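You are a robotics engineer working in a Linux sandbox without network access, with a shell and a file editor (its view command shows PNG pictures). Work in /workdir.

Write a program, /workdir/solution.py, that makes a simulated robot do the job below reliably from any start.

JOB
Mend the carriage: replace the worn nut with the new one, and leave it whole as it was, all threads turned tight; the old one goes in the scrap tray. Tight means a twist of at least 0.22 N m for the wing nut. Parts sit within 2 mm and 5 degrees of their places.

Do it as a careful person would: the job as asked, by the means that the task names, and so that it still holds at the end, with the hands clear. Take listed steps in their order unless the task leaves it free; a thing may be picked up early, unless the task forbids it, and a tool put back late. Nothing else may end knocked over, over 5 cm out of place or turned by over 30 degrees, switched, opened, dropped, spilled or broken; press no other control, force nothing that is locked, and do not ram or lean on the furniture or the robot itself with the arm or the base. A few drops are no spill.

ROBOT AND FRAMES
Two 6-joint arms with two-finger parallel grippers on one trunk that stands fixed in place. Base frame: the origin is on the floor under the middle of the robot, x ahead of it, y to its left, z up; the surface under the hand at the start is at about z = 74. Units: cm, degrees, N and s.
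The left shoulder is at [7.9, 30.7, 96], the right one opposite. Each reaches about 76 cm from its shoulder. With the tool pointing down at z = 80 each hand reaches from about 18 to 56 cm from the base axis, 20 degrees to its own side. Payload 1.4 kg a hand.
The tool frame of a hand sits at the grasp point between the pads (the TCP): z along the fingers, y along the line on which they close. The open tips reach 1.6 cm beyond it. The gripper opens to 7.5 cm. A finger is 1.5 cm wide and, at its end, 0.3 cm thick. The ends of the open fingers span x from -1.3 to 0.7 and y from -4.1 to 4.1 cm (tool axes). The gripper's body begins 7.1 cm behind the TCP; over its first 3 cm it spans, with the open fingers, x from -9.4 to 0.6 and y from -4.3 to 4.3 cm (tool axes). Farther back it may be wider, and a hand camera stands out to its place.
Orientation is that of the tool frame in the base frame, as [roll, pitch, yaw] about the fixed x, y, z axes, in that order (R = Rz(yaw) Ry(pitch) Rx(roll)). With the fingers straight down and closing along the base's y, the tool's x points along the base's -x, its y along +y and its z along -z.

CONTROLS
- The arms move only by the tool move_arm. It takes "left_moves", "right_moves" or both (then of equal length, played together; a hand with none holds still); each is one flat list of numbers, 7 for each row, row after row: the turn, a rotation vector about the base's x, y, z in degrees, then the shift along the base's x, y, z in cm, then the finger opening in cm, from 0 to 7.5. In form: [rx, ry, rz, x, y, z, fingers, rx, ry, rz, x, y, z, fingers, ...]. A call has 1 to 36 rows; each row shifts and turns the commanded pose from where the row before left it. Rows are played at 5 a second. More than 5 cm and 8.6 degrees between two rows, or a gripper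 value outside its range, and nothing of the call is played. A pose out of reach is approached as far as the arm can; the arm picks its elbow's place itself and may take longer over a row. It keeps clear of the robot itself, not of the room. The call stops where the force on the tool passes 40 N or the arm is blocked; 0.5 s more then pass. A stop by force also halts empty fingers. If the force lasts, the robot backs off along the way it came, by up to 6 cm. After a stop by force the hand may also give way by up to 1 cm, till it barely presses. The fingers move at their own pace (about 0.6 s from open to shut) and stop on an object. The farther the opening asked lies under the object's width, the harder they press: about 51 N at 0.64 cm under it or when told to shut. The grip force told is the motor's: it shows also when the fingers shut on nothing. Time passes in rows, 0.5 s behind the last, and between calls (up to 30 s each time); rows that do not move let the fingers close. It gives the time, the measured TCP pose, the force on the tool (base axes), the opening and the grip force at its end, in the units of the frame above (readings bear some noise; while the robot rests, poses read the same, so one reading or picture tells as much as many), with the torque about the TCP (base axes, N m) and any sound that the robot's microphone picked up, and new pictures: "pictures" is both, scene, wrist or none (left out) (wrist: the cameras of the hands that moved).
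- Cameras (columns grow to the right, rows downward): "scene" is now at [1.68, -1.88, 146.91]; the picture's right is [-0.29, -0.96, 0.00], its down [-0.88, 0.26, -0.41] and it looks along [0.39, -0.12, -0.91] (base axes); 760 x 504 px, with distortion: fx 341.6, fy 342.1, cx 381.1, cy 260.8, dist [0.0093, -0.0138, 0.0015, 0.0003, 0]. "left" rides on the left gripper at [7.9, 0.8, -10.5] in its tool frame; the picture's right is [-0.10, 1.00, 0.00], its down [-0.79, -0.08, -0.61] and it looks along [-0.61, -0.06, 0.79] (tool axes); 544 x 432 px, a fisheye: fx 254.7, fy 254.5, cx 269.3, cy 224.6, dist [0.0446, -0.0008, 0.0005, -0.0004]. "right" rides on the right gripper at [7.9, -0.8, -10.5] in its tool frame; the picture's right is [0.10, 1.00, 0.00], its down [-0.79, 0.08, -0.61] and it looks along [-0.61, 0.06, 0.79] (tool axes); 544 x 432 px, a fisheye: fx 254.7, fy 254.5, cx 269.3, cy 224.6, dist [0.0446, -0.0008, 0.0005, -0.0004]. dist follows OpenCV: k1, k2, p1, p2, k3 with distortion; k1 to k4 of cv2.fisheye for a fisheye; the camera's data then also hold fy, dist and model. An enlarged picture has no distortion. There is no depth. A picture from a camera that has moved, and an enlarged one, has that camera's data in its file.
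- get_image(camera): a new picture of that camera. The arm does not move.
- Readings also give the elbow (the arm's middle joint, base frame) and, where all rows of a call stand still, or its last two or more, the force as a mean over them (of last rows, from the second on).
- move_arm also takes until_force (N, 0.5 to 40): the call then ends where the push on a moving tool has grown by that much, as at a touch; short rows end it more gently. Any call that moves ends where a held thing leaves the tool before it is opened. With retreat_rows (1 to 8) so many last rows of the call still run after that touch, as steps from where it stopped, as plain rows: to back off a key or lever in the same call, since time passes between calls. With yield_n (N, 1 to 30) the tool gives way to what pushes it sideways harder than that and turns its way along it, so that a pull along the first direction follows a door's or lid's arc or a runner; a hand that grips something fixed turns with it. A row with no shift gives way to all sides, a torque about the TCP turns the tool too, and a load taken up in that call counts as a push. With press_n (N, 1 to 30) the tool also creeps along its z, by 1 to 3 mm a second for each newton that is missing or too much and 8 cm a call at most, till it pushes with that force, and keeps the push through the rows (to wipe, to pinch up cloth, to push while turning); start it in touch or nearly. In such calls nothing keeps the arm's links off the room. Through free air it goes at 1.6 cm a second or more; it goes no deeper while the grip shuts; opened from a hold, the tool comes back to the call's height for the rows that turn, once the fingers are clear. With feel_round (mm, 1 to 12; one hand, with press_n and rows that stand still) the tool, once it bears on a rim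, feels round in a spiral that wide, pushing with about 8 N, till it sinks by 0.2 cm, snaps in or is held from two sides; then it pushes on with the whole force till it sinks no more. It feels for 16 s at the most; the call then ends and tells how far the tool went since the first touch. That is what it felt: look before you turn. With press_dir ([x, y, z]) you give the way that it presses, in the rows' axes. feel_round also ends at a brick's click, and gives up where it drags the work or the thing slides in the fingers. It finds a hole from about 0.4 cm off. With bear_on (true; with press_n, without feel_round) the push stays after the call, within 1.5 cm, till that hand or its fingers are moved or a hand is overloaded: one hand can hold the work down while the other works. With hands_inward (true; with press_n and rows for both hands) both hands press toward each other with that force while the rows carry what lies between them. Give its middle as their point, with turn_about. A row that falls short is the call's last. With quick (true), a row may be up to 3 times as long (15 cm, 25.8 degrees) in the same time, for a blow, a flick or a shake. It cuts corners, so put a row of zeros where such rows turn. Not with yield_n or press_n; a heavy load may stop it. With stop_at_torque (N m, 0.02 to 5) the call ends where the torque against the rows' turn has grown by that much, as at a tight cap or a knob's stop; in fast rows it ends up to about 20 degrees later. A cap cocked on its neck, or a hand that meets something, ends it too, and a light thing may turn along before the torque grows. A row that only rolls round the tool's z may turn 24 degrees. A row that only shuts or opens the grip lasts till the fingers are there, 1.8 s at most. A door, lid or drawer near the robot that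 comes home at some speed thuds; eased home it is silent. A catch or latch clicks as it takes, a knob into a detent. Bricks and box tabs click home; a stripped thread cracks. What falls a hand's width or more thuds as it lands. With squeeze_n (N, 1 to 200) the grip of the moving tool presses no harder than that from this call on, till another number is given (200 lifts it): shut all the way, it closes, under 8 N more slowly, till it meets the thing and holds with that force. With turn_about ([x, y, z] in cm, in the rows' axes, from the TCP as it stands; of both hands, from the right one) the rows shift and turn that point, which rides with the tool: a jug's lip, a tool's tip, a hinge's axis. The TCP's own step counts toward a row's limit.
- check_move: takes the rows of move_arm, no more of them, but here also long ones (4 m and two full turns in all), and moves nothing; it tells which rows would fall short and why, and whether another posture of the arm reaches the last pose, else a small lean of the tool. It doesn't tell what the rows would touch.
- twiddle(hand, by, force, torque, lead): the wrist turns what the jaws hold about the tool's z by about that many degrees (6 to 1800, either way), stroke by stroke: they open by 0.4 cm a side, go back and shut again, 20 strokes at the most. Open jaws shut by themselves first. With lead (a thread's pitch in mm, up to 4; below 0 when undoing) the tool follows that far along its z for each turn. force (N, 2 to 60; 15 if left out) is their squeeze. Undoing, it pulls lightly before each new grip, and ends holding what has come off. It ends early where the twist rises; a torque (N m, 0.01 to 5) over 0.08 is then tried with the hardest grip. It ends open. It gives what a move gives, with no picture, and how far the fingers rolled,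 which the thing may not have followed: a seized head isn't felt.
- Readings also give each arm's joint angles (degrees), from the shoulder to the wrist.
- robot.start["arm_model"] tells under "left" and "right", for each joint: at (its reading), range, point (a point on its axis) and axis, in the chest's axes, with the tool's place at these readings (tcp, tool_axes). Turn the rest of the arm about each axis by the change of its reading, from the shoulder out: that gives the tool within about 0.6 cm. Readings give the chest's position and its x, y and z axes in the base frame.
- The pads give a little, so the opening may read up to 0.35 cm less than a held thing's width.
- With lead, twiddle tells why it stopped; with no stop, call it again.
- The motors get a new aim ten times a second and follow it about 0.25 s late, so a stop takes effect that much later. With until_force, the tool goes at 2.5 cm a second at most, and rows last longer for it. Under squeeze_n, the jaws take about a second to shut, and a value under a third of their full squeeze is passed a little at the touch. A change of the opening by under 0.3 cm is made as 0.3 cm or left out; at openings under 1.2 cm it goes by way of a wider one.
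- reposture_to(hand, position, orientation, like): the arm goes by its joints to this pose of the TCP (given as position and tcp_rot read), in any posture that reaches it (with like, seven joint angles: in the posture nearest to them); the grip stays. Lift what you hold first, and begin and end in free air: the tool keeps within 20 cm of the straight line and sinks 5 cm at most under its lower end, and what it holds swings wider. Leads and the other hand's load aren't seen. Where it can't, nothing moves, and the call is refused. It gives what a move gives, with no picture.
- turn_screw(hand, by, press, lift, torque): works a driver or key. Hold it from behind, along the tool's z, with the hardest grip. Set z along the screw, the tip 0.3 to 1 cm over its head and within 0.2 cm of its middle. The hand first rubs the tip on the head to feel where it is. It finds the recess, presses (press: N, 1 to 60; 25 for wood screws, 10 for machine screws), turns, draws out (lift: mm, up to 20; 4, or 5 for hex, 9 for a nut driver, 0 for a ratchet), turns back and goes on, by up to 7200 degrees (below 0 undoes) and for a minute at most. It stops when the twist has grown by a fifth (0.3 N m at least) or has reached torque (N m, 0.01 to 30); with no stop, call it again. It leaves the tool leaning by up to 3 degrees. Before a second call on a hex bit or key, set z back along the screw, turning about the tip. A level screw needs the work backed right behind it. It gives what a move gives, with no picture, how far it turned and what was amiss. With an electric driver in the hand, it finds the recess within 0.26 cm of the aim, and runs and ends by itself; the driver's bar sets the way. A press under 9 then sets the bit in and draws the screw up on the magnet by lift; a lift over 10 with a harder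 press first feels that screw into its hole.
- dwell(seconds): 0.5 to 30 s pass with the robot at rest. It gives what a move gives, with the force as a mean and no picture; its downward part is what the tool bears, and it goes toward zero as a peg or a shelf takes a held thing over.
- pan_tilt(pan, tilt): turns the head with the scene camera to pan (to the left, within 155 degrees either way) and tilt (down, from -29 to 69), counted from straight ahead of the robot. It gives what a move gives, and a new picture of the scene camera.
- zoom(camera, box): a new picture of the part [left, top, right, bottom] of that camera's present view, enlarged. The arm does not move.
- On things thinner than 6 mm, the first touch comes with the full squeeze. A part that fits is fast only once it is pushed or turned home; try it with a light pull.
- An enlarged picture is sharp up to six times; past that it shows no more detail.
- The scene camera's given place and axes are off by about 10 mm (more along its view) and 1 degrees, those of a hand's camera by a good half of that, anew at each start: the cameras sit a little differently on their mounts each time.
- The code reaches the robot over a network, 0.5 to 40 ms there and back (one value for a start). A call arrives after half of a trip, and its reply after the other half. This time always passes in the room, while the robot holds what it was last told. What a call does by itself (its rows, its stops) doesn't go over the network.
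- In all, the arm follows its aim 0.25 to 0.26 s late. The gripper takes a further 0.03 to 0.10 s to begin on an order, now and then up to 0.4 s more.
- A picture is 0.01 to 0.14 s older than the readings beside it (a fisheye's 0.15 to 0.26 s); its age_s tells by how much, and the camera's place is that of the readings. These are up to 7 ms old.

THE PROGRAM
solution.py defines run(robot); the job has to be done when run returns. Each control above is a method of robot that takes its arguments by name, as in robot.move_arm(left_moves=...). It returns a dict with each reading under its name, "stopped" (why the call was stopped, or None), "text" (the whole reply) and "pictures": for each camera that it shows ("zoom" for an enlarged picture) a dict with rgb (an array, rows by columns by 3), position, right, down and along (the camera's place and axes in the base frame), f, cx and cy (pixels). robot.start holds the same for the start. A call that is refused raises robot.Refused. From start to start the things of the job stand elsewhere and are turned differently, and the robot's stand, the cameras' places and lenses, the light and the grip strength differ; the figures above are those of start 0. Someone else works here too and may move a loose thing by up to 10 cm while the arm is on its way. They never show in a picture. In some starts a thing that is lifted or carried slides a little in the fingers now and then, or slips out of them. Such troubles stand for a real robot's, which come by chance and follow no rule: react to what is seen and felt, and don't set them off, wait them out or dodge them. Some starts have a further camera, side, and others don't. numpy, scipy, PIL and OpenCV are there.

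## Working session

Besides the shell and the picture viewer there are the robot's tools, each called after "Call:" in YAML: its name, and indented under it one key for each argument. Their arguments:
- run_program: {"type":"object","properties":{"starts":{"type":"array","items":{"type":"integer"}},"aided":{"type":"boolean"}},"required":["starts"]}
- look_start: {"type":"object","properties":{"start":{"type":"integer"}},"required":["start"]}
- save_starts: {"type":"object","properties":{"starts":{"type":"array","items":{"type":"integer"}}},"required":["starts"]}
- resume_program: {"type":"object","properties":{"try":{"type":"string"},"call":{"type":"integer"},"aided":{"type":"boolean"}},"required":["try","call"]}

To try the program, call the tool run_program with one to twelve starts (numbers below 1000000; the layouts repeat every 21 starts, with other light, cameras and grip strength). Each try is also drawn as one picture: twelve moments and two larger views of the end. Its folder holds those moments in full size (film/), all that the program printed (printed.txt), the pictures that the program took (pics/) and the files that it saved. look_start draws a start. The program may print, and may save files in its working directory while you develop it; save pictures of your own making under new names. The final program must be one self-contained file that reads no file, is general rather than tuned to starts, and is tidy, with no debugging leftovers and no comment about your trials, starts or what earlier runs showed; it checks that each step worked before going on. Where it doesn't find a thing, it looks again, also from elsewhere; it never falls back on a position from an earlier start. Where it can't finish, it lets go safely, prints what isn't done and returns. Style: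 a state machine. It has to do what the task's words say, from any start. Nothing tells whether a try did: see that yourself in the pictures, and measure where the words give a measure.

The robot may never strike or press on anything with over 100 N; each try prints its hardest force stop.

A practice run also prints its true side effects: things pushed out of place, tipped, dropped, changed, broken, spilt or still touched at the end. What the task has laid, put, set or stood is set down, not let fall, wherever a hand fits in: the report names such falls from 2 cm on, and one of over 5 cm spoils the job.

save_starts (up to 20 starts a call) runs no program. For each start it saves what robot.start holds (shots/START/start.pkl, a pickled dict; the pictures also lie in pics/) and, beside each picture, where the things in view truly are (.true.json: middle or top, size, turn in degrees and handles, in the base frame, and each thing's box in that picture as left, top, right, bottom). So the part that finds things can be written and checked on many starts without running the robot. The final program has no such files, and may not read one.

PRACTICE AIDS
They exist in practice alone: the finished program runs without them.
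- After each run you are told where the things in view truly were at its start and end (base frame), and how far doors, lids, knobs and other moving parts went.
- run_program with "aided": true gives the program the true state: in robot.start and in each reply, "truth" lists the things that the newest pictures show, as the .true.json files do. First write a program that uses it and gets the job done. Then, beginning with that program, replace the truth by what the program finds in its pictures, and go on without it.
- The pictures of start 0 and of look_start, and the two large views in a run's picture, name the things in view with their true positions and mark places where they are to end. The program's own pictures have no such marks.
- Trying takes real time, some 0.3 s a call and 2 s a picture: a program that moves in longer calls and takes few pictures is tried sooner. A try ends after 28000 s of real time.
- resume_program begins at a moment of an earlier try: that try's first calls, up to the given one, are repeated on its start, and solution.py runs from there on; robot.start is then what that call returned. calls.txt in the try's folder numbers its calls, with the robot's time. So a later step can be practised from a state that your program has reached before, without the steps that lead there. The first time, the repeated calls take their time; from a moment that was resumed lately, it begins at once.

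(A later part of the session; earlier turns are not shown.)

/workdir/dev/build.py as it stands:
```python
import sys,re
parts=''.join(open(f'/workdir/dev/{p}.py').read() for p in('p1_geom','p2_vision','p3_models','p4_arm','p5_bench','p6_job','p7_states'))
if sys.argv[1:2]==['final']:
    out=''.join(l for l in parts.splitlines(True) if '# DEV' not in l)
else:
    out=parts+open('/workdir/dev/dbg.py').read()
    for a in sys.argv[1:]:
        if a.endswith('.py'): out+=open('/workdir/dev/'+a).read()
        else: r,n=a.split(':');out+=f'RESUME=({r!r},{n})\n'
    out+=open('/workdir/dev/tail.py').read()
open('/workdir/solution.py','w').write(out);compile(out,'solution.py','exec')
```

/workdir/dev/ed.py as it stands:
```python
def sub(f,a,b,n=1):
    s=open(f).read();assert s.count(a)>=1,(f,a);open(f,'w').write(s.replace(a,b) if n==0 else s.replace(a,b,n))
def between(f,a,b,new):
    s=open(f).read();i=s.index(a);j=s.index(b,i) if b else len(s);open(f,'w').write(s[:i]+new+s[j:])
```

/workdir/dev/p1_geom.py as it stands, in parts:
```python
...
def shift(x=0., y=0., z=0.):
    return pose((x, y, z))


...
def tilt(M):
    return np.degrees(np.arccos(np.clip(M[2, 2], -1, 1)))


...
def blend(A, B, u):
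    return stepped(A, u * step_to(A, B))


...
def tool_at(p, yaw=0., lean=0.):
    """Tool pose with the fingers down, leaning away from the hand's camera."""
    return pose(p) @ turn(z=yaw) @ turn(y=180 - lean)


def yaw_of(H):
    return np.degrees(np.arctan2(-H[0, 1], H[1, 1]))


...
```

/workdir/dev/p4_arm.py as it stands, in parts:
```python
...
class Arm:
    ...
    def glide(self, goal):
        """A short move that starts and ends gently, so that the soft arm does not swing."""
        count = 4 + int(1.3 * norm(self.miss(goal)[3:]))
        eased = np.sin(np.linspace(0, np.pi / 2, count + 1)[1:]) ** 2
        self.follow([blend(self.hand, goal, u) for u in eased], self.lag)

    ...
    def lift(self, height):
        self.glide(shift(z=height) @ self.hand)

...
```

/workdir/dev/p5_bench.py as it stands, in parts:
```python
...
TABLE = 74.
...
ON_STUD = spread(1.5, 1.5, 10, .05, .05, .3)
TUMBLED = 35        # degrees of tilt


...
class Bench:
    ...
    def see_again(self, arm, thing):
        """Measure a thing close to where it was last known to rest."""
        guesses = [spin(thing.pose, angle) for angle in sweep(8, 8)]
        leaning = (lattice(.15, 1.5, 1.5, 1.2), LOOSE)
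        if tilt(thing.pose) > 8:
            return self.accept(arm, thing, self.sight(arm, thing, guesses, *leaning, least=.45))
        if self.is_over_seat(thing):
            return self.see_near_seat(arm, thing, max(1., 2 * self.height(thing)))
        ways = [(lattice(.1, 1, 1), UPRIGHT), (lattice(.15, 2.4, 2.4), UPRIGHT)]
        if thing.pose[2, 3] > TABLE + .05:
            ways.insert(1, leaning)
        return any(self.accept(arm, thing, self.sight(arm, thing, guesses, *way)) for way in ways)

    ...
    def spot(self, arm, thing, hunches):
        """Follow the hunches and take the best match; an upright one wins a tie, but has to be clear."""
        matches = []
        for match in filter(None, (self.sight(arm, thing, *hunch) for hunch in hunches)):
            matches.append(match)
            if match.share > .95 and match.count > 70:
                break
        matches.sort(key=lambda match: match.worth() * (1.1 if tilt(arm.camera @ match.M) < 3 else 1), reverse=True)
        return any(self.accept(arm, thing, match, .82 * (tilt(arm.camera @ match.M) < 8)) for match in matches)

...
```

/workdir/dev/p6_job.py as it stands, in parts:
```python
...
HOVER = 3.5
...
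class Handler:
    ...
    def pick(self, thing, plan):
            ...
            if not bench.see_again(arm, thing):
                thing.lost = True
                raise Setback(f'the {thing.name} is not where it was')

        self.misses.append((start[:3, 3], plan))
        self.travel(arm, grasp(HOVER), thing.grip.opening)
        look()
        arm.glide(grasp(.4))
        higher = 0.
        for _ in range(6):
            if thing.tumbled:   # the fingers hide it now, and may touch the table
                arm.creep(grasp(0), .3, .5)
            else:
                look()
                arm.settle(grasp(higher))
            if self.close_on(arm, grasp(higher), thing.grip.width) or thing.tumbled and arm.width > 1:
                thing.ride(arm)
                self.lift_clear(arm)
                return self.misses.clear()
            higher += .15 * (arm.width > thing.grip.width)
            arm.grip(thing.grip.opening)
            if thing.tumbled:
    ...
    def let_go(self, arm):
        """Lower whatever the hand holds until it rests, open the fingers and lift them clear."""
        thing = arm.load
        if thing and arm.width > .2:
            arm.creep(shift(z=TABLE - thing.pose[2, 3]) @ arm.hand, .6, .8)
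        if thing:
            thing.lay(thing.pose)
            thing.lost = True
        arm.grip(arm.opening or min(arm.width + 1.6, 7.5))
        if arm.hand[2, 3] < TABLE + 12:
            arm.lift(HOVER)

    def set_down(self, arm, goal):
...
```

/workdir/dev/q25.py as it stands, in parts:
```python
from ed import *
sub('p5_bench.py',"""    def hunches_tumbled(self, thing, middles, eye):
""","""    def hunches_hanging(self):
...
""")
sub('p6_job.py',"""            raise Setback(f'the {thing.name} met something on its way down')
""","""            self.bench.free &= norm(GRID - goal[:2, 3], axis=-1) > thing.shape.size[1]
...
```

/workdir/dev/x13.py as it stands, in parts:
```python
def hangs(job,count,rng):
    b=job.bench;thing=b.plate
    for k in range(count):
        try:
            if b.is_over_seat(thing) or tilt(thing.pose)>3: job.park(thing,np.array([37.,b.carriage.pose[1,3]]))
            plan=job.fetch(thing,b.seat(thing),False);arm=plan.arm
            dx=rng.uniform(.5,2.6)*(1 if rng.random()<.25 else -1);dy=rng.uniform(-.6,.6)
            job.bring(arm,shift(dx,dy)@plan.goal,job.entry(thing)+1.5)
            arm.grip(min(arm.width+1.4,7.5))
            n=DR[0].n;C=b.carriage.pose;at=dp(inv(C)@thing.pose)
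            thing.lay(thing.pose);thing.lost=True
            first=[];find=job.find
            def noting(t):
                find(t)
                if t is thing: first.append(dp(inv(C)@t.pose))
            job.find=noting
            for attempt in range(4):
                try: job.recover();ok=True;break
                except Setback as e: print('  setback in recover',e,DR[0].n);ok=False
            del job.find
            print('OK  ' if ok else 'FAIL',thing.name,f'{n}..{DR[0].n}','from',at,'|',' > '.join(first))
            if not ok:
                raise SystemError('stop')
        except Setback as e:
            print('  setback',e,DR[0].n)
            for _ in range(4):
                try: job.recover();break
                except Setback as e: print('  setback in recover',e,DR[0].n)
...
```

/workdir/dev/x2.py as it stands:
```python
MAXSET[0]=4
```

Call:
run_program:
  starts: [305,308,309,311,318,315,319,320]
  aided: true

```text
start 305: the program ran to its end; ended at 1420 s after 1125 calls; force stops 0; side effects: none; picture: runs/065_start305/film.png
truly, at the start (base frame, cm): new nut middle [34.2, 20.6, 76.0], turned 153.0 degrees; keeper plate middle [53.5, 17.0, 78.4], turned -90.0 degrees; wing nut middle [53.5, 23.4, 79.9], turned -90.0 degrees; wing nut middle [53.5, 10.6, 79.9], turned -90.0 degrees; worn nut middle [53.5, 17.0, 79.2], turned -90.0 degrees; scrap tray top [56.0, -19.0, 74.4], turned -93.0 degrees; scrap tray middle [56.0, -19.0, 75.4], turned -93.0 degrees
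truly, at the end (base frame, cm): new nut middle [53.5, 17.1, 79.2], turned 89.0 degrees; keeper plate middle [61.1, 16.2, 74.4], turned -90.0 degrees; wing nut middle [42.4, 26.4, 75.1], turned -2.0 degrees; wing nut middle [51.1, -0.6, 75.1], turned -31.0 degrees; worn nut middle [56.6, -18.9, 76.4], turned -142.0 degrees; scrap tray top [56.0, -19.0, 74.4], turned -93.0 degrees; leaflet middle [84.5, 9.1, 87.3], turned -103.0 degrees; scrap tray middle [56.0, -19.0, 75.4], turned -93.0 degrees
seat_new_nut: the left hand is held off its way
  at call 618
OK   keeper plate 719..778 from [-1.76 -0.6   9.11] h-0.2 t0.8 | [-7.13  0.66  0.66] h-3.0 t13.1
OK   keeper plate 805..861 from [-0.99  0.06  9.04] h-0.3 t0.3 | [-7.52  0.07  0.59] h-1.7 t13.6
OK   keeper plate 888..945 from [-0.69 -0.52  9.14] h-0.3 t0.3 | [-1.14 -0.08  6.27] h-1.0 t55.9
OK   keeper plate 968..1019 from [-1.58 -0.6   9.03] h-0.1 t0.4 | [-7.31 -1.25  0.66] h5.0 t11.9
OK   keeper plate 1042..1095 from [-0.53 -0.06  9.11] h0.2 t0.8 | [-7.08 -0.86  0.66] h3.5 t13.0
OK   keeper plate 1117..1125 from [ 2.22 -0.05  8.89] h-0.1 t1.0 | [ 7.67 -0.81  0.  ] h-0.1 t0.0
STOPPED

start 308: the program ran to its end; ended at 1614 s after 1087 calls; force stops 0; side effects: none; picture: runs/065_start308/film.png
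truly, at the start (base frame, cm): new nut middle [47.1, 25.3, 76.0], turned -157.0 degrees; keeper plate middle [48.5, 2.0, 78.4], turned -90.0 degrees; wing nut middle [48.5, 8.4, 79.9], turned -90.0 degrees; wing nut middle [48.5, -4.4, 79.9], turned -90.0 degrees; worn nut middle [48.5, 2.0, 79.2], turned -90.0 degrees; scrap tray top [51.0, -34.0, 74.4], turned -93.0 degrees; scrap tray middle [51.0, -34.0, 75.4], turned -93.0 degrees
truly, at the end (base frame, cm): new nut middle [48.5, 2.0, 79.2], turned -90.0 degrees; keeper plate middle [37.6, 2.0, 74.4], turned -95.0 degrees; wing nut middle [34.5, 10.1, 75.1], turned -77.0 degrees; wing nut middle [30.5, 1.6, 75.1], turned -160.0 degrees; worn nut middle [51.6, -34.0, 76.4], turned -132.0 degrees; scrap tray top [51.0, -34.0, 74.4], turned -93.0 degrees; scrap tray middle [51.0, -34.0, 75.4], turned -93.0 degrees
OK   keeper plate 475..545 from [-2.18 -0.22  9.13] h-0.4 t0.7 | [-10.14   1.16   0.6 ] h-24.5 t13.3
  setback the left arm was stopped: stopped in row 6 (left hand): the held thing left the tool; the commanded pose is now the measured one 564
recover: the keeper plate slipped out of the fingers
  setback in recover the keeper plate met something on its way down 657
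OK   keeper plate 617..686 from [ 1.96 -0.57  8.73] h-0.2 t2.3 | [6.79 0.22 0.72] h4.0 t14.3
  setback in recover the wing nut is not where it was 852
  setback in recover the wing nut is not where it was 875
OK   keeper plate 706..928 from [-0.36  0.86  8.97] h0.4 t0.8 | [-8.52  0.28 -0.01] h-0.4 t0.0
OK   keeper plate 989..1047 from [-1.59 -0.91  9.62] h-0.1 t1.2 | [-7.62  0.07  0.6 ] h-6.3 t10.0
OK   keeper plate 1070..1087 from [-2.   -0.66  9.8 ] h-0.6 t1.1 | [-10.83  -0.07  -0.04] h-5.1 t0.2
STOPPED

start 309: the program ran to its end; ended at 1198 s after 843 calls; force stops 0; side effects: none; picture: runs/065_start309/film.png
truly, at the start (base frame, cm): new nut middle [39.9, 21.7, 76.0], turned 148.0 degrees; keeper plate middle [53.5, 7.0, 78.4], turned -90.0 degrees; wing nut middle [53.5, 13.4, 79.9], turned -90.0 degrees; wing nut middle [53.5, 0.6, 79.9], turned -90.0 degrees; worn nut middle [53.5, 7.0, 79.2], turned -90.0 degrees; scrap tray top [56.0, -29.0, 74.4], turned -93.0 degrees; scrap tray middle [56.0, -29.0, 75.4], turned -93.0 degrees
truly, at the end (base frame, cm): new nut middle [53.5, 7.0, 79.2], turned 90.0 degrees; keeper plate middle [41.7, 7.5, 75.4], turned -92.0 degrees; wing nut middle [33.0, 13.7, 74.8], turned 166.0 degrees; worn nut middle [57.0, -29.1, 76.4], turned -138.0 degrees; scrap tray top [56.0, -29.0, 74.4], turned -93.0 degrees; scrap tray middle [56.0, -29.0, 75.4], turned -93.0 degrees
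OK   keeper plate 583..636 from [-1.06 -0.44  9.27] h-0.2 t1.0 | [-6.07 -3.58  0.75] h-0.6 t18.9
OK   keeper plate 658..722 from [-0.59 -0.22  8.93] h0.1 t1.0 | [-9.57 -2.68  0.29] h17.3 t2.2
  setback in recover the left arm was stopped: out of reach 837
  setback in recover the left arm was stopped: out of reach 839
  setback in recover the left arm was stopped: out of reach 841
  setback in recover the left arm was stopped: out of reach 843
FAIL keeper plate 743..843 from [-2.26 -1.07  9.05] h-0.1 t1.1 | [-11.49   0.57   0.54] h-2.3 t3.9
STOPPED

start 311: the program ran to its end; ended at 1019 s after 668 calls; force stops 0; side effects: none; picture: runs/065_start311/film.png
truly, at the start (base frame, cm): new nut middle [53.1, 32.8, 76.0], turned 135.0 degrees; keeper plate middle [53.5, 12.0, 78.4], turned -90.0 degrees; wing nut middle [53.5, 18.4, 79.9], turned -90.0 degrees; wing nut middle [53.5, 5.6, 79.9], turned -90.0 degrees; worn nut middle [53.5, 12.0, 79.2], turned -90.0 degrees; scrap tray top [56.0, -24.0, 74.4], turned -93.0 degrees; scrap tray middle [56.0, -24.0, 75.4], turned -93.0 degrees
truly, at the end (base frame, cm): new nut middle [53.5, 11.9, 79.2], turned 90.0 degrees; keeper plate middle [60.3, 12.5, 75.1], turned -90.0 degrees; wing nut middle [41.6, 18.4, 75.1], turned -17.0 degrees; wing nut middle [42.8, 6.5, 75.1], turned -32.0 degrees; worn nut middle [56.2, -24.1, 76.4], turned -131.0 degrees; scrap tray top [56.0, -24.0, 74.4], turned -93.0 degrees; leaflet middle [74.1, 12.6, 87.3], turned -78.0 degrees; scrap tray middle [56.0, -24.0, 75.4], turned -93.0 degrees
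  setback in recover the keeper plate cannot be reached 665
  setback in recover the keeper plate cannot be reached 666
  setback in recover the keeper plate cannot be reached 667
  setback in recover the keeper plate cannot be reached 668
FAIL keeper plate 655..668 from [1.91 0.02 8.74] h0.0 t0.6 | [6.75 0.53 0.72] h-0.3 t16.0
STOPPED

start 318: the program ran to its end; ended at 1070 s after 697 calls; force stops 0; side effects: none; picture: runs/065_start318/film.png
truly, at the start (base frame, cm): new nut middle [52.7, 20.8, 76.0], turned -151.0 degrees; keeper plate middle [48.5, -3.0, 78.4], turned -90.0 degrees; wing nut middle [48.5, 3.4, 79.9], turned -90.0 degrees; worn nut middle [48.5, -3.0, 79.2], turned -90.0 degrees; scrap tray top [51.0, -39.0, 74.4], turned -93.0 degrees; scrap tray middle [51.0, -39.0, 75.4], turned -93.0 degrees
truly, at the end (base frame, cm): new nut middle [48.5, -3.1, 79.2], turned -90.0 degrees; keeper plate middle [55.2, -2.7, 75.1], turned -90.0 degrees; wing nut middle [49.3, -20.3, 75.1], turned -167.0 degrees; scrap tray top [51.0, -39.0, 74.4], turned -93.0 degrees; leaflet middle [73.8, 8.9, 87.3], turned -107.0 degrees; scrap tray middle [51.0, -39.0, 75.4], turned -93.0 degrees
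OK   keeper plate 480..531 from [-0.83  0.47  9.34] h0.4 t1.3 | [-7.5  -0.74  0.72] h10.6 t9.8
OK   keeper plate 553..561 from [-1.23  0.87  9.16] h0.1 t0.7 | [-8.    1.41  0.  ] h2.0 t0.0
  setback in recover the keeper plate is not where it was 639
  setback in recover the keeper plate is not where it was 659
  setback in recover the keeper plate is not where it was 678
  setback in recover the keeper plate is not where it was 697
FAIL keeper plate 621..697 from [2.09 0.6  9.07] h0.0 t1.1 | [6.67 0.34 0.7 ] h-0.2 t16.0 > [6.66 0.31 0.72] h-0.2 t16.2 > [6.59 0.28 0.68] h-0.2 t16.4 > [6.64 0.31 0.72] h-0.2 t16.3
STOPPED

start 315: the program ran to its end; ended at 1320 s after 907 calls; force stops 2, the hardest at 40 N; side effects: none; picture: runs/065_start315/film.png
truly, at the start (base frame, cm): new nut middle [62.6, -0.2, 76.0], turned -75.0 degrees; keeper plate middle [48.5, -8.0, 78.4], turned -90.0 degrees; wing nut middle [48.5, -1.6, 79.9], turned -90.0 degrees; wing nut middle [48.5, -14.4, 79.9], turned -90.0 degrees; worn nut middle [48.5, -8.0, 79.2], turned -90.0 degrees; scrap tray top [51.0, -44.0, 74.4], turned -93.0 degrees; scrap tray middle [51.0, -44.0, 75.4], turned -93.0 degrees
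truly, at the end (base frame, cm): new nut middle [48.5, -8.0, 79.2], turned -90.0 degrees; keeper plate middle [36.6, -11.0, 74.4], turned -90.0 degrees; wing nut middle [37.7, 1.0, 75.1], turned -149.0 degrees; wing nut middle [48.7, -24.3, 75.1], turned -168.0 degrees; scrap tray top [51.0, -44.0, 74.4], turned -93.0 degrees; scrap tray middle [51.0, -44.0, 75.4], turned -93.0 degrees
OK   keeper plate 480..493 from [-0.97  0.43  9.18] h0.2 t0.9 | [-7.63 -0.09  0.  ] h-0.6 t0.0
OK   keeper plate 551..564 from [-1.65  0.41  9.36] h0.5 t1.0 | [-10.37  -0.15   0.  ] h-9.5 t0.0
  setback in recover the right arm was stopped: stopped in row 6 (right hand): the held thing left the tool; the commanded pose is now the measured one 631
recover: the keeper plate slipped out of the fingers
OK   keeper plate 592..689 from [-0.8   0.91  8.83] h0.2 t0.5 | [-6.67 -0.27  0.64] h0.5 t16.1 > [-6.55 -0.82  0.67] h-0.5 t16.8
OK   keeper plate 712..725 from [-2.07  0.64  8.99] h0.4 t0.6 | [-10.31  -1.23   0.  ] h14.5 t0.0
OK   keeper plate 747..794 from [1.37 0.22 8.82] h0.4 t1.1 | [ 6.62 -0.04  0.73] h-1.2 t16.0
  setback in recover the right arm was stopped: stopped in row 1 (right hand): the force on the tool passed its limit at 40 N (the readings are from after the stop); the commanded pose is now the measured one 847
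  setback in recover the right arm was stopped: stopped in row 1 (right hand): the force on the tool passed its limit at 40 N (the readings are from after the stop); the commanded pose is now the measured one 864
OK   keeper plate 816..907 from [-1.44  1.07  8.97] h0.4 t0.7 | [-6.43  0.07  0.69] h0.2 t17.4
STOPPED

start 319: the program ran to its end; ended at 1326 s after 924 calls; force stops 1, the hardest at 40 N; side effects: none; picture: runs/065_start319/film.png
truly, at the start (base frame, cm): new nut middle [34.4, 23.9, 76.0], turned -9.0 degrees; keeper plate middle [48.5, 12.0, 78.4], turned -90.0 degrees; wing nut middle [48.5, 18.4, 79.9], turned -90.0 degrees; wing nut middle [48.5, 5.6, 79.9], turned -90.0 degrees; worn nut middle [48.5, 12.0, 79.2], turned -90.0 degrees; scrap tray top [51.0, -24.0, 74.4], turned -93.0 degrees; scrap tray middle [51.0, -24.0, 75.4], turned -93.0 degrees; leaflet middle [70.8, 26.0, 87.3], turned -89.0 degrees
truly, at the end (base frame, cm): new nut middle [48.5, 12.0, 79.2], turned -90.0 degrees; keeper plate middle [57.2, 13.0, 74.4], turned -89.0 degrees; wing nut middle [48.2, 28.3, 75.1], turned 3.0 degrees; wing nut middle [40.0, -12.1, 75.1], turned -45.0 degrees; worn nut middle [52.0, -24.1, 76.4], turned -122.0 degrees; scrap tray top [51.0, -24.0, 74.4], turned -93.0 degrees; leaflet middle [70.8, 26.0, 87.3], turned -89.0 degrees; scrap tray middle [51.0, -24.0, 75.4], turned -93.0 degrees
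  setback in recover the wing nut has been moved 533
OK   keeper plate 499..564 from [-1.19  0.1   9.02] h-0.0 t0.5 | [-6.71 -3.71  0.67] h-2.6 t14.4
  setback in recover the left arm was stopped: stopped in row 1 (left hand): the force on the tool passed its limit at 40 N (the readings are from after the stop); the commanded pose is now the measured one 612
OK   keeper plate 586..657 from [-1.42 -0.6   9.49] h-0.3 t1.2 | [-6.68  1.43  0.68] h-0.3 t17.2
OK   keeper plate 681..733 from [-0.77 -0.39  8.99] h0.2 t0.8 | [-6.88 -0.11  0.74] h-10.9 t12.6
OK   keeper plate 756..814 from [-2.04 -1.07  9.18] h-0.1 t1.0 | [-6.02 -1.66  0.82] h-0.1 t19.7
OK   keeper plate 837..892 from [-1.27 -0.52  9.11] h-0.0 t1.1 | [-6.17 -0.99  0.78] h-0.2 t19.0
OK   keeper plate 916..924 from [ 1.21 -0.32  9.02] h0.2 t0.6 | [8.75 0.97 0.  ] h0.9 t0.0
STOPPED

start 320: the program ran to its end; ended at 1261 s after 896 calls; force stops 0; side effects: none; picture: runs/065_start320/film.png
truly, at the start (base frame, cm): new nut middle [51.8, 33.1, 76.0], turned -32.0 degrees; keeper plate middle [48.5, 2.0, 78.4], turned -90.0 degrees; wing nut middle [48.5, 8.4, 79.9], turned -90.0 degrees; wing nut middle [48.5, -4.4, 79.9], turned -90.0 degrees; worn nut middle [48.5, 2.0, 79.2], turned -90.0 degrees; scrap tray top [51.0, -34.0, 74.4], turned -93.0 degrees; scrap tray middle [51.0, -34.0, 75.4], turned -93.0 degrees
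truly, at the end (base frame, cm): new nut middle [48.5, 2.0, 79.2], turned -92.0 degrees; keeper plate middle [37.1, 2.2, 74.4], turned -90.0 degrees; wing nut middle [48.1, 18.4, 75.1], turned -17.0 degrees; wing nut middle [47.6, -14.4, 75.1], turned -160.0 degrees; worn nut middle [51.5, -34.1, 76.4], turned -139.0 degrees; scrap tray top [51.0, -34.0, 74.4], turned -93.0 degrees; scrap tray middle [51.0, -34.0, 75.4], turned -93.0 degrees; leaflet middle [73.9, 14.0, 87.3], turned -73.0 degrees
OK   keeper plate 493..548 from [-2.25 -0.61  8.97] h-0.1 t0.5 | [-7.67 -0.97  0.6 ] h-6.2 t11.0
OK   keeper plate 573..628 from [-0.8  -0.66  9.33] h0.2 t1.1 | [-7.17 -0.47  0.56] h-0.1 t13.5
  setback in recover the keeper plate is not where it was 667
OK   keeper plate 652..676 from [-2.   -0.65  9.06] h-0.2 t0.8 | [-6.69 -0.01  0.61] h0.3 t16.2 > [-12.02   4.02   0.  ] h3.5 t0.0
OK   keeper plate 697..705 from [-0.51 -0.85  8.9 ] h0.0 t0.4 | [-8.38 -0.55  0.  ] h-1.8 t0.0
OK   keeper plate 766..824 from [-0.82  0.26  9.05] h0.3 t0.8 | [-6.19 -1.66  0.74] h-0.0 t18.6
OK   keeper plate 848..896 from [-1.57 -0.48  8.85] h-0.2 t0.9 | [-7.18 -0.11  0.68] h11.3 t10.0
STOPPED
```

```bash
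cd /workdir/dev; cat s.sh; ./s.sh 065_start315 816 866 200 | cut -c1-220 | head -90
```

```text
#!/bin/bash
# s.sh RUN from to : detail lines between call numbers
awk -v a=$2 -v b=$3 '{if(match($0,/\[[0-9]+\]/)){n=substr($0,RSTART+1,RLENGTH-2)+0} if(n>=a&&n<=b)print}' ../runs/$1/detail.txt | grep -v "^ *File\|^    [a-z]*[_.(= ].*(\|Traceback\|^ *[~^]\|^$\|run_path" | cut -c1-${4:-170}
  [823] r keeper plate 60 0.49 [ 0.03 -0.11  3.74] h1.0 t2.1  [([41.9, -7.9, 75.1], -90.0, 17)]
  [824] r keeper plate 123 0.90 [-6.65  0.1   1.07] h0.1 t1.1  [([41.9, -7.9, 75.1], -90.0, 17)]
  [825] r keeper plate 67 0.54 [-0.95 -1.52  5.25] h4.2 t9.4  [([41.9, -7.9, 75.1], -90.0, 17)]
  [826] r keeper plate 136 1.00 [-6.43  0.07  0.69] h0.2 t17.4  [([41.9, -7.9, 75.1], -90.0, 17)]
  [831] l wing nut 153 0.83 [-10.8    8.95  -0.07] h121.0 t0.5  [([37.7, 1.0, 75.1], -149.0, 0)]
  [837] r keeper plate 134 0.99 [-6.45  0.16  0.73] h0.2 t17.3  [([41.9, -7.9, 75.1], -90.0, 17)]
  [840] r keeper plate 135 0.99 [-6.44  0.06  0.72] h0.2 t17.3  [([41.9, -7.9, 75.1], -90.0, 17)]
   # 847 stops so far: 1, the hardest at 40 N
   # 847 stopped in row 1 (right hand): the force on the tool passed its limit at 40 N (the readings are from after the stop); the commanded pose is now the measured one
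  setback in recover the right arm was stopped: stopped in row 1 (right hand): the force on the tool passed its limit at 40 N (the readings are from after the stop); the commanded pose is now the meas
   # 848 stops so far: 1, the hardest at 40 N
   # 849 stops so far: 1, the hardest at 40 N
   # 850 stops so far: 1, the hardest at 40 N
   # 851 stops so far: 1, the hardest at 40 N
   # 852 stops so far: 1, the hardest at 40 N
  [854] r keeper plate 129 0.95 [-6.4   0.11  0.76] h0.7 t17.4  [([42.0, -7.3, 75.1], -90.0, 17)]
   # 855 stops so far: 1, the hardest at 40 N
  [857] r keeper plate 136 1.00 [-6.38  0.68  0.75] h0.3 t17.3  [([42.0, -7.3, 75.1], -90.0, 17)]
   # 858 stops so far: 1, the hardest at 40 N
   # 859 stops so far: 1, the hardest at 40 N
   # 860 stops so far: 1, the hardest at 40 N
   # 861 stops so far: 1, the hardest at 40 N
   # 862 stops so far: 1, the hardest at 40 N
   # 863 stops so far: 1, the hardest at 40 N
   # 864 stops so far: 2, the hardest at 40 N
   # 864 stopped in row 1 (right hand): the force on the tool passed its limit at 40 N (the readings are from after the stop); the commanded pose is now the measured one
  setback in recover the right arm was stopped: stopped in row 1 (right hand): the force on the tool passed its limit at 40 N (the readings are from after the stop); the commanded pose is now the meas
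   # 865 stops so far: 2, the hardest at 40 N
   # 866 stops so far: 2, the hardest at 40 N
   # 867 stops so far: 2, the hardest at 40 N
   # 868 stops so far: 2, the hardest at 40 N
   # 869 stops so far: 2, the hardest at 40 N
```

```bash
cd /workdir/dev; ./s.sh 065_start318 621 660 200 | cut -c1-220 | head -70; echo; ./s.sh 065_start309 743 843 200 | cut -c1-220 | tail -70
```

```text
  [628] r keeper plate 45 0.33 [1.58 0.61 6.4 ] h0.2 t1.6  [([55.3, -2.7, 75.1], -90.0, 17)]
  [629] r keeper plate 68 0.88 [6.58 0.33 0.23] h0.1 t0.3  [([55.3, -2.7, 75.1], -90.0, 17)]
  [630] r keeper plate 80 0.59 [2.13 0.63 6.9 ] h-0.6 t28.8  [([55.3, -2.7, 75.1], -90.0, 17)]
  [631] r keeper plate 123 1.00 [6.67 0.34 0.7 ] h-0.2 t16.0  [([55.3, -2.7, 75.1], -90.0, 17)]
  [636] r keeper plate 71 1.00 [6.7  0.3  0.71] h0.1 t15.6  [([55.3, -2.7, 75.1], -90.0, 17)]
  [639] keeper plate: nothing
  setback in recover the keeper plate is not where it was 639
  [648] r keeper plate 25 0.20 [ 0.97 -1.57  4.79] h-5.9 t1.5  [([55.2, -2.7, 75.1], -90.0, 17)]
  [649] r keeper plate 68 0.88 [6.61 0.29 0.2 ] h0.1 t0.5  [([55.2, -2.7, 75.1], -90.0, 17)]
  [650] r keeper plate 83 0.61 [2.54 0.62 7.22] h-0.6 t32.1  [([55.2, -2.7, 75.1], -90.0, 17)]
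  [651] r keeper plate 132 1.00 [6.66 0.31 0.72] h-0.2 t16.2  [([55.2, -2.7, 75.1], -90.0, 17)]
  [656] r keeper plate 67 1.00 [6.64 0.28 0.74] h0.2 t15.6  [([55.2, -2.7, 75.1], -90.0, 17)]
  [659] r keeper plate 18 1.00 [7.59 1.29 0.27] h7.5 t15.5  [([55.2, -2.7, 75.1], -90.0, 17)]
  setback in recover the keeper plate is not where it was 659

  [750] l keeper plate 64 0.52 [-1.38  0.96  4.99] h-0.9 t1.6  [([41.8, 7.6, 75.4], -91.0, 7)]
  [751] l keeper plate 69 0.54 [-11.7   -1.3    0.42] h-0.9 t0.9  [([41.8, 7.6, 75.4], -91.0, 7)]
  [752] l keeper plate 75 0.61 [-1.74  1.22  5.48] h0.2 t3.3  [([41.8, 7.6, 75.4], -91.0, 7)]
  [753] l keeper plate 103 0.76 [-10.27  -4.38   0.78] h53.7 t75.1  [([41.8, 7.6, 75.4], -91.0, 7)]
  [754] l keeper plate 15 0.19 [ 3.09 -0.94  1.33] h-89.1 t3.0  [([41.8, 7.6, 75.4], -91.0, 7)]
  [755] l keeper plate 21 0.18 [ 0.41 -5.38  3.96] h5.7 t1.0  [([41.8, 7.6, 75.4], -91.0, 7)]
  [760] l keeper plate 71 0.58 [-1.    0.41  4.31] h0.1 t0.5  [([41.8, 7.6, 75.4], -91.0, 7)]
  [761] l keeper plate 99 0.74 [-11.65   0.9    0.79] h-1.2 t1.8  [([41.8, 7.6, 75.4], -91.0, 7)]
  [762] l keeper plate 77 0.63 [-2.04 -0.33  5.63] h0.2 t4.7  [([41.8, 7.6, 75.4], -91.0, 7)]
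  [763] l keeper plate 116 0.85 [-9.64  2.99  0.9 ] h-75.1 t75.7  [([41.8, 7.6, 75.4], -91.0, 7)]
  [764] l keeper plate 20 0.32 [2.14 5.56 0.9 ] h9.0 t8.8  [([41.8, 7.6, 75.4], -91.0, 7)]
  [765] l keeper plate 36 0.30 [-0.64  5.58  4.08] h4.4 t6.1  [([41.8, 7.6, 75.4], -91.0, 7)]
  [770] l keeper plate 60 0.51 [ 0.3  -0.    3.49] h1.1 t2.3  [([41.8, 7.6, 75.4], -91.0, 7)]
  [771] l keeper plate 70 0.55 [-11.74  -1.33   0.49] h-0.1 t0.8  [([41.8, 7.6, 75.4], -91.0, 7)]
  [772] l keeper plate 60 0.48 [-0.45  1.74  4.73] h-4.0 t7.3  [([41.8, 7.6, 75.4], -91.0, 7)]
  [773] l keeper plate 93 0.71 [-11.79  -1.37   0.71] h-0.6 t11.6  [([41.8, 7.6, 75.4], -91.0, 7)]
  [774] l keeper plate 16 0.22 [ 1.95 -8.36  1.11] h-2.9 t2.3  [([41.8, 7.6, 75.4], -91.0, 7)]
  [775] l keeper plate 39 0.32 [ 0.19 -5.32  3.66] h1.9 t2.4  [([41.8, 7.6, 75.4], -91.0, 7)]
  [780] l keeper plate 125 0.98 [-11.37   0.59   0.44] h-3.1 t3.3  [([41.8, 7.6, 75.4], -91.0, 7)]
  [785] l keeper plate 61 0.59 [-0.82 -0.03  3.51] h-1.9 t4.6  [([41.8, 7.6, 75.4], -91.0, 7)]
  [786] l keeper plate 124 0.97 [-11.49   0.57   0.54] h-2.3 t3.9  [([41.8, 7.6, 75.4], -91.0, 7)]
  [791] r wing nut 30 0.18 [-12.57  -7.1    0.14] h146.8 t0.3  [([38.5, -0.7, 74.8], 168.0, 90)]
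  [792] r wing nut 52 0.30 [-13.55  -7.45   0.14] h150.8 t0.7  [([38.5, -0.7, 74.8], 168.0, 90)]
  [795] r wing nut 13 0.54 [ 0.   -6.4   5.88] h80.1 t0.3  [([38.5, -0.7, 74.8], 168.0, 90)]
  [795] r wing nut 15 0.65 [ 0.16 -6.47  5.72] h73.5 t0.2  [([38.5, -0.7, 74.8], 168.0, 90)]
  [796] r wing nut 69 0.40 [-14.72  -7.94  -0.24] h146.4 t0.9  [([38.5, -0.7, 74.8], 168.0, 90)]
  [797] r wing nut 98 0.71 [-15.23  -8.8    0.73] h63.9 t87.8  [([38.5, -0.7, 74.8], 168.0, 90)]
  [798] r wing nut 89 0.56 [-4.26  0.84  1.23] h167.0 t3.3  [([42.0, 13.2, 74.8], -26.0, 96)]
  [799] r wing nut 61 0.36 [-9.83  1.41  1.38] h177.5 t9.0  [([42.0, 13.2, 74.8], -26.0, 96)]
  [804] l wing nut 8 0.32 [-10.31   6.37  -0.05] h-118.3 t0.2  [([42.0, 13.2, 74.8], -26.0, 96)]
  [805] l wing nut 8 0.28 [-12.29   7.66  -0.09] h-127.9 t0.2  [([42.0, 13.2, 74.8], -26.0, 96)]
  [808] l wing nut 41 0.27 [0.01 6.43 4.6 ] h77.7 t0.2  [([38.5, -0.7, 74.8], 168.0, 90)]
  [808] l wing nut 51 0.33 [-0.16  6.48  4.59] h78.1 t0.3  [([38.5, -0.7, 74.8], 168.0, 90)]
  [809] l wing nut 110 0.58 [-5.09 -0.01  1.31] h165.1 t3.5  [([42.0, 13.2, 74.8], -26.0, 96)]
  [810] l wing nut 57 0.32 [-13.77   0.86   1.28] h-148.7 t5.2  [([42.0, 13.2, 74.8], -26.0, 96)]
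  [811] l wing nut 67 0.45 [-2.75 -1.54  3.85] h-84.1 t3.4  [([42.0, 13.2, 74.8], -26.0, 96)]
PLAN wing nut (-48.0, 'left', 0, 68, '[32.99 13.36 76.21] h15.0 t132.0')
  [814] l carriage 49 1.00 off [-0.1   0.01 -0.2  -0.19 -0.21 -0.07]
  [815] l wing nut 104 0.73 [-15.3   -8.78   0.76] h64.8 t89.9  [([38.5, -0.7, 74.8], 168.0, 90)]
  [826] l wing nut 13 0.30 [-14.54  -8.22   1.6 ] h69.7 t90.0 held, slid [ 0.75  1.1   0.5   0.15 -0.03  0.73] [([37.8, -1.3, 75.8], -176.0, 90)]
  [827] l wing nut 17 0.53 [-14.28  -7.4    0.75] h79.3 t58.0 held, slid [ -0.2  -31.03  10.54   1.02   0.01   1.57] [([37.8, -1.3, 75.8], -176.0, 90)]
  setback in recover the left arm was stopped: out of reach 837
  setback in recover the left arm was stopped: out of reach 839
  setback in recover the left arm was stopped: out of reach 841
  setback in recover the left arm was stopped: out of reach 843
FAIL keeper plate 743..843 from [-2.26 -1.07  9.05] h-0.1 t1.1 | [-11.49   0.57   0.54] h-2.3 t3.9
STOPPED
```

```bash
cd /workdir/dev; cat t3.py | head -30; sed -n '838,850p;858,866p' ../runs/065_start315/calls.txt | cut -c1-260; python3 t3.py 065_start315 838 850; python3 t3.py 065_start319 600 614; python3 t3.py 065_start309 826 843
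```

```text
import pickle,sys,numpy as np
np.set_printoptions(precision=2,suppress=True,linewidth=200)
log=pickle.load(open(f'/workdir/runs/{sys.argv[1]}/log.pkl','rb'))
a,b=(int(sys.argv[2]),int(sys.argv[3])) if len(sys.argv)>2 else (1,len(log))
for i,(n,kw,r) in list(enumerate(log))[a:b]:
    s='right' if 'right_moves' in kw else 'left'
    if n=='move_arm':
        M=np.reshape(kw[s+'_moves'],(-1,7))
        print(i,r['time_s'],s[0],len(M),M[:,:6].sum(0),M[-1,6],'->',r[s+'_position'],r[s+'_tcp_rot'],'w',r[s+'_grip_width'],r[s+'_gripper_force'],'F',r[s+'_wrist_force'],'T',r[s+'_torque'][2],r['stopped'] or '',[l for l in r['text'].split('\n') if 'ound' in l or 'eard' in l])
    else: print(i,n)
838 1213.5 s move_arm
839 1214.6 s dwell
840 1214.6 s zoom
841 1216.0 s move_arm
842 1217.3 s move_arm
843 1218.7 s move_arm
844 1220.0 s move_arm
845 1221.4 s move_arm
846 1222.7 s move_arm
847 1223.7 s move_arm
848 1224.6 s move_arm
849 1226.8 s move_arm
850 1242.4 s move_arm
858 1251.6 s move_arm
859 1252.9 s move_arm
860 1254.2 s move_arm
861 1255.6 s move_arm
862 1256.9 s move_arm
863 1258.3 s move_arm
864 1259.1 s move_arm
865 1260.0 s move_arm
866 1262.2 s move_arm
838 1213.5 r 8 [-0.29  0.49 -0.22  0.82  0.23 -3.15] 6.6 -> [40.8, -13.03, 77.03] [-160.4, 23.9, -85.4] w 6.58 0.2 F [-3.3, -0.8, 2.6] T 0.01  []
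839 dwell
840 zoom
841 1216.0 r 4 [-0.11 -0.12 -0.24  0.37  0.05 -0.22] 6.6 -> [40.82, -12.9, 76.95] [-161.3, 23.7, -85.7] w 6.59 0.0 F [-5.3, -3.1, 5.3] T 0.09  []
842 1217.3 r 4 [ 0.08 -0.68 -0.28  0.35 -0.05 -0.13] 6.6 -> [40.92, -13.08, 76.93] [-161.6, 23.7, -86.0] w 6.59 1.0 F [-4.1, -1.9, 6.9] T 0.03  []
843 1218.7 r 4 [ 0.09 -0.87 -0.16  0.27  0.09 -0.11] 6.6 -> [40.92, -13.07, 76.91] [-161.6, 23.9, -86.7] w 6.59 0.6 F [-3.8, -3.4, 11.6] T 0.14  []
844 1220.0 r 4 [-0.07 -0.88  0.33  0.27  0.08 -0.09] 6.6 -> [40.9, -13.0, 76.89] [-161.4, 23.9, -86.6] w 6.59 1.5 F [-4.8, -2.4, 14.7] T 0.15  []
845 1221.4 r 4 [-0.08 -0.76  0.31  0.29  0.03 -0.07] 6.6 -> [40.94, -13.05, 76.89] [-161.4, 23.9, -86.6] w 6.59 1.3 F [-7.1, -3.8, 16.0] T 0.1  []
846 1222.7 r 4 [-0.08 -0.76  0.31  0.26  0.07 -0.07] 6.6 -> [40.94, -13.03, 76.86] [-161.4, 23.8, -86.5] w 6.61 1.2 F [-8.9, -4.5, 17.0] T 0.1  []
847 1223.7 r 1 [0. 0. 0. 0. 0. 0.] 0.0 -> [41.28, -12.83, 76.79] [-160.3, 24.0, -85.9] w 4.86 50.4 F [-0.1, 0.5, 2.6] T 0.01 stopped in row 1 (right hand): the force on the tool passed its limit at 40 N (the readings are from after the stop); the commanded pose is now the measured one []
848 1224.6 r 1 [0. 0. 0. 0. 0. 0.] 6.460000000000001 -> [41.96, -12.77, 77.14] [-158.4, 23.9, -85.2] w 6.45 0.0 F [0.5, 0.0, 0.7] T -0.02  []
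849 1226.8 r 8 [ 0.   -0.   -0.    0.   -0.03  3.49] 6.460000000000001 -> [41.35, -12.96, 79.95] [-160.0, 23.5, -85.9] w 6.46 0.1 F [-0.2, -0.3, -1.4] T -0.02  []
600 zoom
601 zoom
602 907.8 l 8 [ 0.3   1.45  0.12  0.76 -0.1  -3.39] 6.6 -> [41.0, 18.24, 76.4] [164.7, 11.2, 84.6] w 6.59 0.1 F [-0.9, 0.1, 0.4] T -0.02  []
603 dwell
604 zoom
605 zoom
606 910.3 l 4 [ 0.01  0.16  0.14  0.39  0.07 -0.24] 6.6 -> [41.12, 18.32, 76.32] [165.2, 11.3, 84.8] w 6.59 0.8 F [-3.5, 1.6, 3.2] T 0.0  []
607 911.7 l 4 [ 0.05 -0.19  0.    0.29  0.   -0.16] 6.6 -> [41.16, 18.33, 76.28] [165.9, 11.2, 85.0] w 6.59 0.5 F [-3.1, -0.1, 5.5] T -0.01  []
608 913.0 l 4 [-0.06 -0.67 -0.04  0.26 -0.   -0.12] 6.6 -> [41.19, 18.3, 76.29] [165.8, 11.1, 85.0] w 6.59 0.7 F [-3.1, 0.5, 8.0] T 0.01  []
609 914.4 l 4 [-0.12 -0.59 -0.06  0.23  0.02 -0.13] 6.6 -> [41.2, 18.31, 76.28] [165.8, 11.2, 85.1] w 6.59 0.7 F [-3.7, 0.2, 10.6] T 0.04  []
610 915.7 l 4 [-0.05 -0.6  -0.13  0.23  0.01 -0.12] 6.6 -> [41.21, 18.33, 76.27] [165.7, 11.3, 85.1] w 6.59 0.7 F [-6.6, 1.1, 13.1] T -0.02  []
611 917.0 l 4 [ 0.03 -0.54 -0.14  0.22 -0.   -0.11] 6.6 -> [41.22, 18.33, 76.27] [165.7, 11.2, 85.0] w 6.59 1.0 F [-6.0, 0.8, 13.4] T 0.02  []
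612 917.8 l 1 [0. 0. 0. 0. 0. 0.] 0.0 -> [41.02, 18.29, 76.17] [166.5, 11.3, 85.3] w 5.73 0.1 F [-1.0, -1.4, 1.1] T 0.03 stopped in row 1 (left hand): the force on the tool passed its limit at 40 N (the readings are from after the stop); the commanded pose is now the measured one []
613 918.6 l 1 [0. 0. 0. 0. 0. 0.] 7.33 -> [41.58, 18.24, 76.46] [164.9, 11.4, 85.0] w 7.33 0.1 F [0.9, 0.1, 0.3] T 0.01  []
826 zoom
827 zoom
828 1181.3 l 6 [-0.   -0.    0.    0.01  0.    1.96] 0.0 -> [38.85, -0.91, 79.25] [-178.3, -0.2, -112.0] w 1.02 50.0 F [0.4, -0.3, -0.9] T 0.02  []
829 1184.2 l 12 [ 34.75 -32.85 -52.02  -6.39  13.25  -0.82] 0.0 -> [32.63, 12.15, 78.79] [176.9, 48.6, -166.4] w 1.02 49.8 F [1.8, -1.7, -0.7] T 0.01  []
830 1185.3 l 3 [ 0.   0.   0.  -0.  -0.  -0.6] 0.0 -> [32.66, 12.09, 78.45] [177.3, 48.7, -166.1] w 1.02 49.5 F [-0.3, 0.4, 1.1] T 0.0  []
831 1186.5 l 3 [ 0.14  0.1   0.   -0.02  0.04 -0.6 ] 0.0 -> [32.58, 12.09, 77.81] [176.8, 48.7, -166.6] w 1.02 49.6 F [-0.3, 0.1, 0.5] T -0.02  []
832 1187.6 l 3 [-0.05  0.05  0.08  0.03  0.04 -0.6 ] 0.0 -> [32.65, 12.1, 77.36] [177.1, 48.9, -166.5] w 1.02 50.1 F [-0.9, -0.4, 2.4] T -0.03  []
833 1188.8 l 3 [ 0.03  0.19  0.16 -0.02  0.03 -0.6 ] 0.0 -> [33.06, 12.11, 77.29] [177.1, 50.1, -166.1] w 1.02 49.5 F [-1.1, 2.0, 0.8] T 0.05  []
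834 1189.9 l 3 [-0.11  0.22 -0.08 -0.26  0.02 -0.6 ] 0.0 -> [33.25, 11.99, 77.09] [177.7, 51.0, -165.4] w 0.99 50.3 F [0.2, -0.4, 4.9] T -0.02  []
835 1191.0 l 3 [ 0.01  0.   -0.22 -0.31  0.1  -0.6 ] 0.0 -> [33.31, 11.97, 76.96] [178.3, 52.1, -164.6] w 0.99 49.7 F [-1.5, 0.3, 8.8] T 0.0  []
836 1191.9 l 1 [0. 0. 0. 0. 0. 0.] 2.59 -> [32.72, 12.11, 76.14] [177.6, 50.2, -166.0] w 2.57 0.0 F [0.3, 0.9, 2.0] T 0.04  []
837 1193.5 l 8 [ 0.   -0.    0.    0.01  0.    3.49] 2.59 -> [32.13, 12.65, 77.21] [175.8, 48.8, -167.2] w 2.57 0.1 F [0.6, -2.1, -2.1] T -0.02  []
838 1194.3 l 1 [0. 0. 0. 0. 0. 0.] 2.59 -> [32.08, 12.59, 77.17] [175.7, 48.8, -167.4] w 2.57 0.1 F [0.4, -0.5, -0.2] T -0.03  []
839 1195.2 l 8 [ 0.   -0.    0.    0.01  0.    3.49] 2.59 -> [32.12, 12.52, 77.28] [176.1, 48.8, -167.1] w 2.57 0.1 F [0.3, -0.9, 0.3] T 0.0  []
840 1195.9 l 1 [0. 0. 0. 0. 0. 0.] 2.59 -> [32.12, 12.52, 77.28] [176.1, 48.8, -167.1] w 2.57 0.1 F [0.4, -0.1, -0.1] T -0.01  []
841 1196.8 l 8 [-0.   -0.   -0.    0.01  0.    3.49] 2.59 -> [32.09, 12.55, 77.31] [175.9, 48.8, -167.3] w 2.57 0.1 F [-0.1, 0.4, -0.2] T -0.02  []
842 1197.5 l 1 [0. 0. 0. 0. 0. 0.] 2.59 -> [32.09, 12.54, 77.32] [175.9, 48.8, -167.2] w 2.57 0.0 F [-0.1, -0.5, -0.9] T 0.04  []
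```

```bash
cd /workdir/dev; sed -n 1,110p p1_geom.py | grep -n "def \|\"\"\"" ; grep -n "def tool_at" -A8 p1_geom.py; grep -n "def yaw_of" -A5 p1_geom.py; grep -n "def blend" -A6 p1_geom.py; grep -n "def tilt" -A4 p1_geom.py
```

```text
1:"""Mend the carriage: replace its worn nut, which goes in the scrap tray, and tighten both wing nuts again.
6:"""
23:def rot(vector):
27:def rotvec(R):
31:def pose(p=(0, 0, 0), R=None):
39:def shift(x=0., y=0., z=0.):
43:def turn(x=0., y=0., z=0.):
47:def twist(v):
48:    """Pose from a rotation vector and a shift."""
52:def untwist(M):
56:def step_to(A, B):
57:    """The turn and the shift, in base axes, that take A to B."""
61:def stepped(A, step):
65:def carry(M, points):
69:def heading(M):
73:def bearing(vector):
77:def tilt(M):
81:def wrap(angle, period=360.):
85:def blend(A, B, u):
89:def spread(*sigmas):
93:def lattice(step, x, y, z=0.):
94:    """Points in a box about the origin, with these half sizes."""
98:def sweep(limit, step):
99:    """Values up to the limit on either side of zero, the smallest first."""
103:def attitudes(most, step=15):
104:    """Turns that tip a thing in any direction, by up to this many degrees."""
109:def tool_at(p, yaw=0., lean=0.):
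110:    """Tool pose with the fingers down, leaning away from the hand's camera."""
109:def tool_at(p, yaw=0., lean=0.):
110-    """Tool pose with the fingers down, leaning away from the hand's camera."""
111-    return pose(p) @ turn(z=yaw) @ turn(y=180 - lean)
112-
113-
114-def yaw_of(H):
115-    return np.degrees(np.arctan2(-H[0, 1], H[1, 1]))
116-
117-
114:def yaw_of(H):
115-    return np.degrees(np.arctan2(-H[0, 1], H[1, 1]))
116-
117-
118-def flat(M, z):
119-    """The upright pose at height z that is nearest to M."""
85:def blend(A, B, u):
86-    return stepped(A, u * step_to(A, B))
87-
88-
89-def spread(*sigmas):
90-    return np.diag(np.square(sigmas, dtype=float))
91-
77:def tilt(M):
78-    return np.degrees(np.arccos(np.clip(M[2, 2], -1, 1)))
79-
80-
81-def wrap(angle, period=360.):
```

```bash
cd /workdir/dev; cat > q28.py <<'E'
from ed import *
sub('p6_job.py','''        higher = 0.
        for _ in range(6):
            if thing.tumbled:   # the fingers hide it now, and may touch the table
''','''        higher, leaning = 0., tilt(thing.pose) > LEANING
        for _ in range(6):
            if leaning:     # the fingers may hide it now, and touch the table
''')
sub('p6_job.py','''            if thing.tumbled:
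                break
        thing.lost = True
''','''            if leaning:
                break
        thing.lost = True
''')
sub('p6_job.py','''        if arm.hand[2, 3] < TABLE + 12:
            arm.lift(HOVER)
''','''        if arm.hand[2, 3] < TABLE + 12:     # straightening up keeps the wrist off the trunk
            arm.glide(shift(z=HOVER) @ blend(arm.hand, tool_at(arm.hand[:3, 3], yaw_of(arm.hand)), .15))
''')
sub('p5_bench.py','''TUMBLED = 35        # degrees of tilt
''','''LEANING, TUMBLED = 8, 35    # degrees of tilt
''')
sub('p5_bench.py','if tilt(thing.pose) > 8:','if tilt(thing.pose) > LEANING:')
sub('p5_bench.py','(tilt(arm.camera @ match.M) < 8)','(tilt(arm.camera @ match.M) < LEANING)')
E
python3 q28.py; sed -i 's/rng.random()<.25 else -1/rng.random()<.12 else -1/; s/dx=rng.uniform(.5,2.6)/dx=rng.uniform(.4,1.8)/' x13.py; python3 build.py x2.py x13.py; grep -n "LEANING" p*.py; awk 'length>120' p*.py
```

```text
p5_bench.py:14:LEANING, TUMBLED = 8, 35    # degrees of tilt
p5_bench.py:243:        if tilt(thing.pose) > LEANING:
p5_bench.py:364:        return any(self.accept(arm, thing, match, .82 * (tilt(arm.camera @ match.M) < LEANING)) for match in matches)
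p6_job.py:209:        higher, leaning = 0., tilt(thing.pose) > LEANING
```

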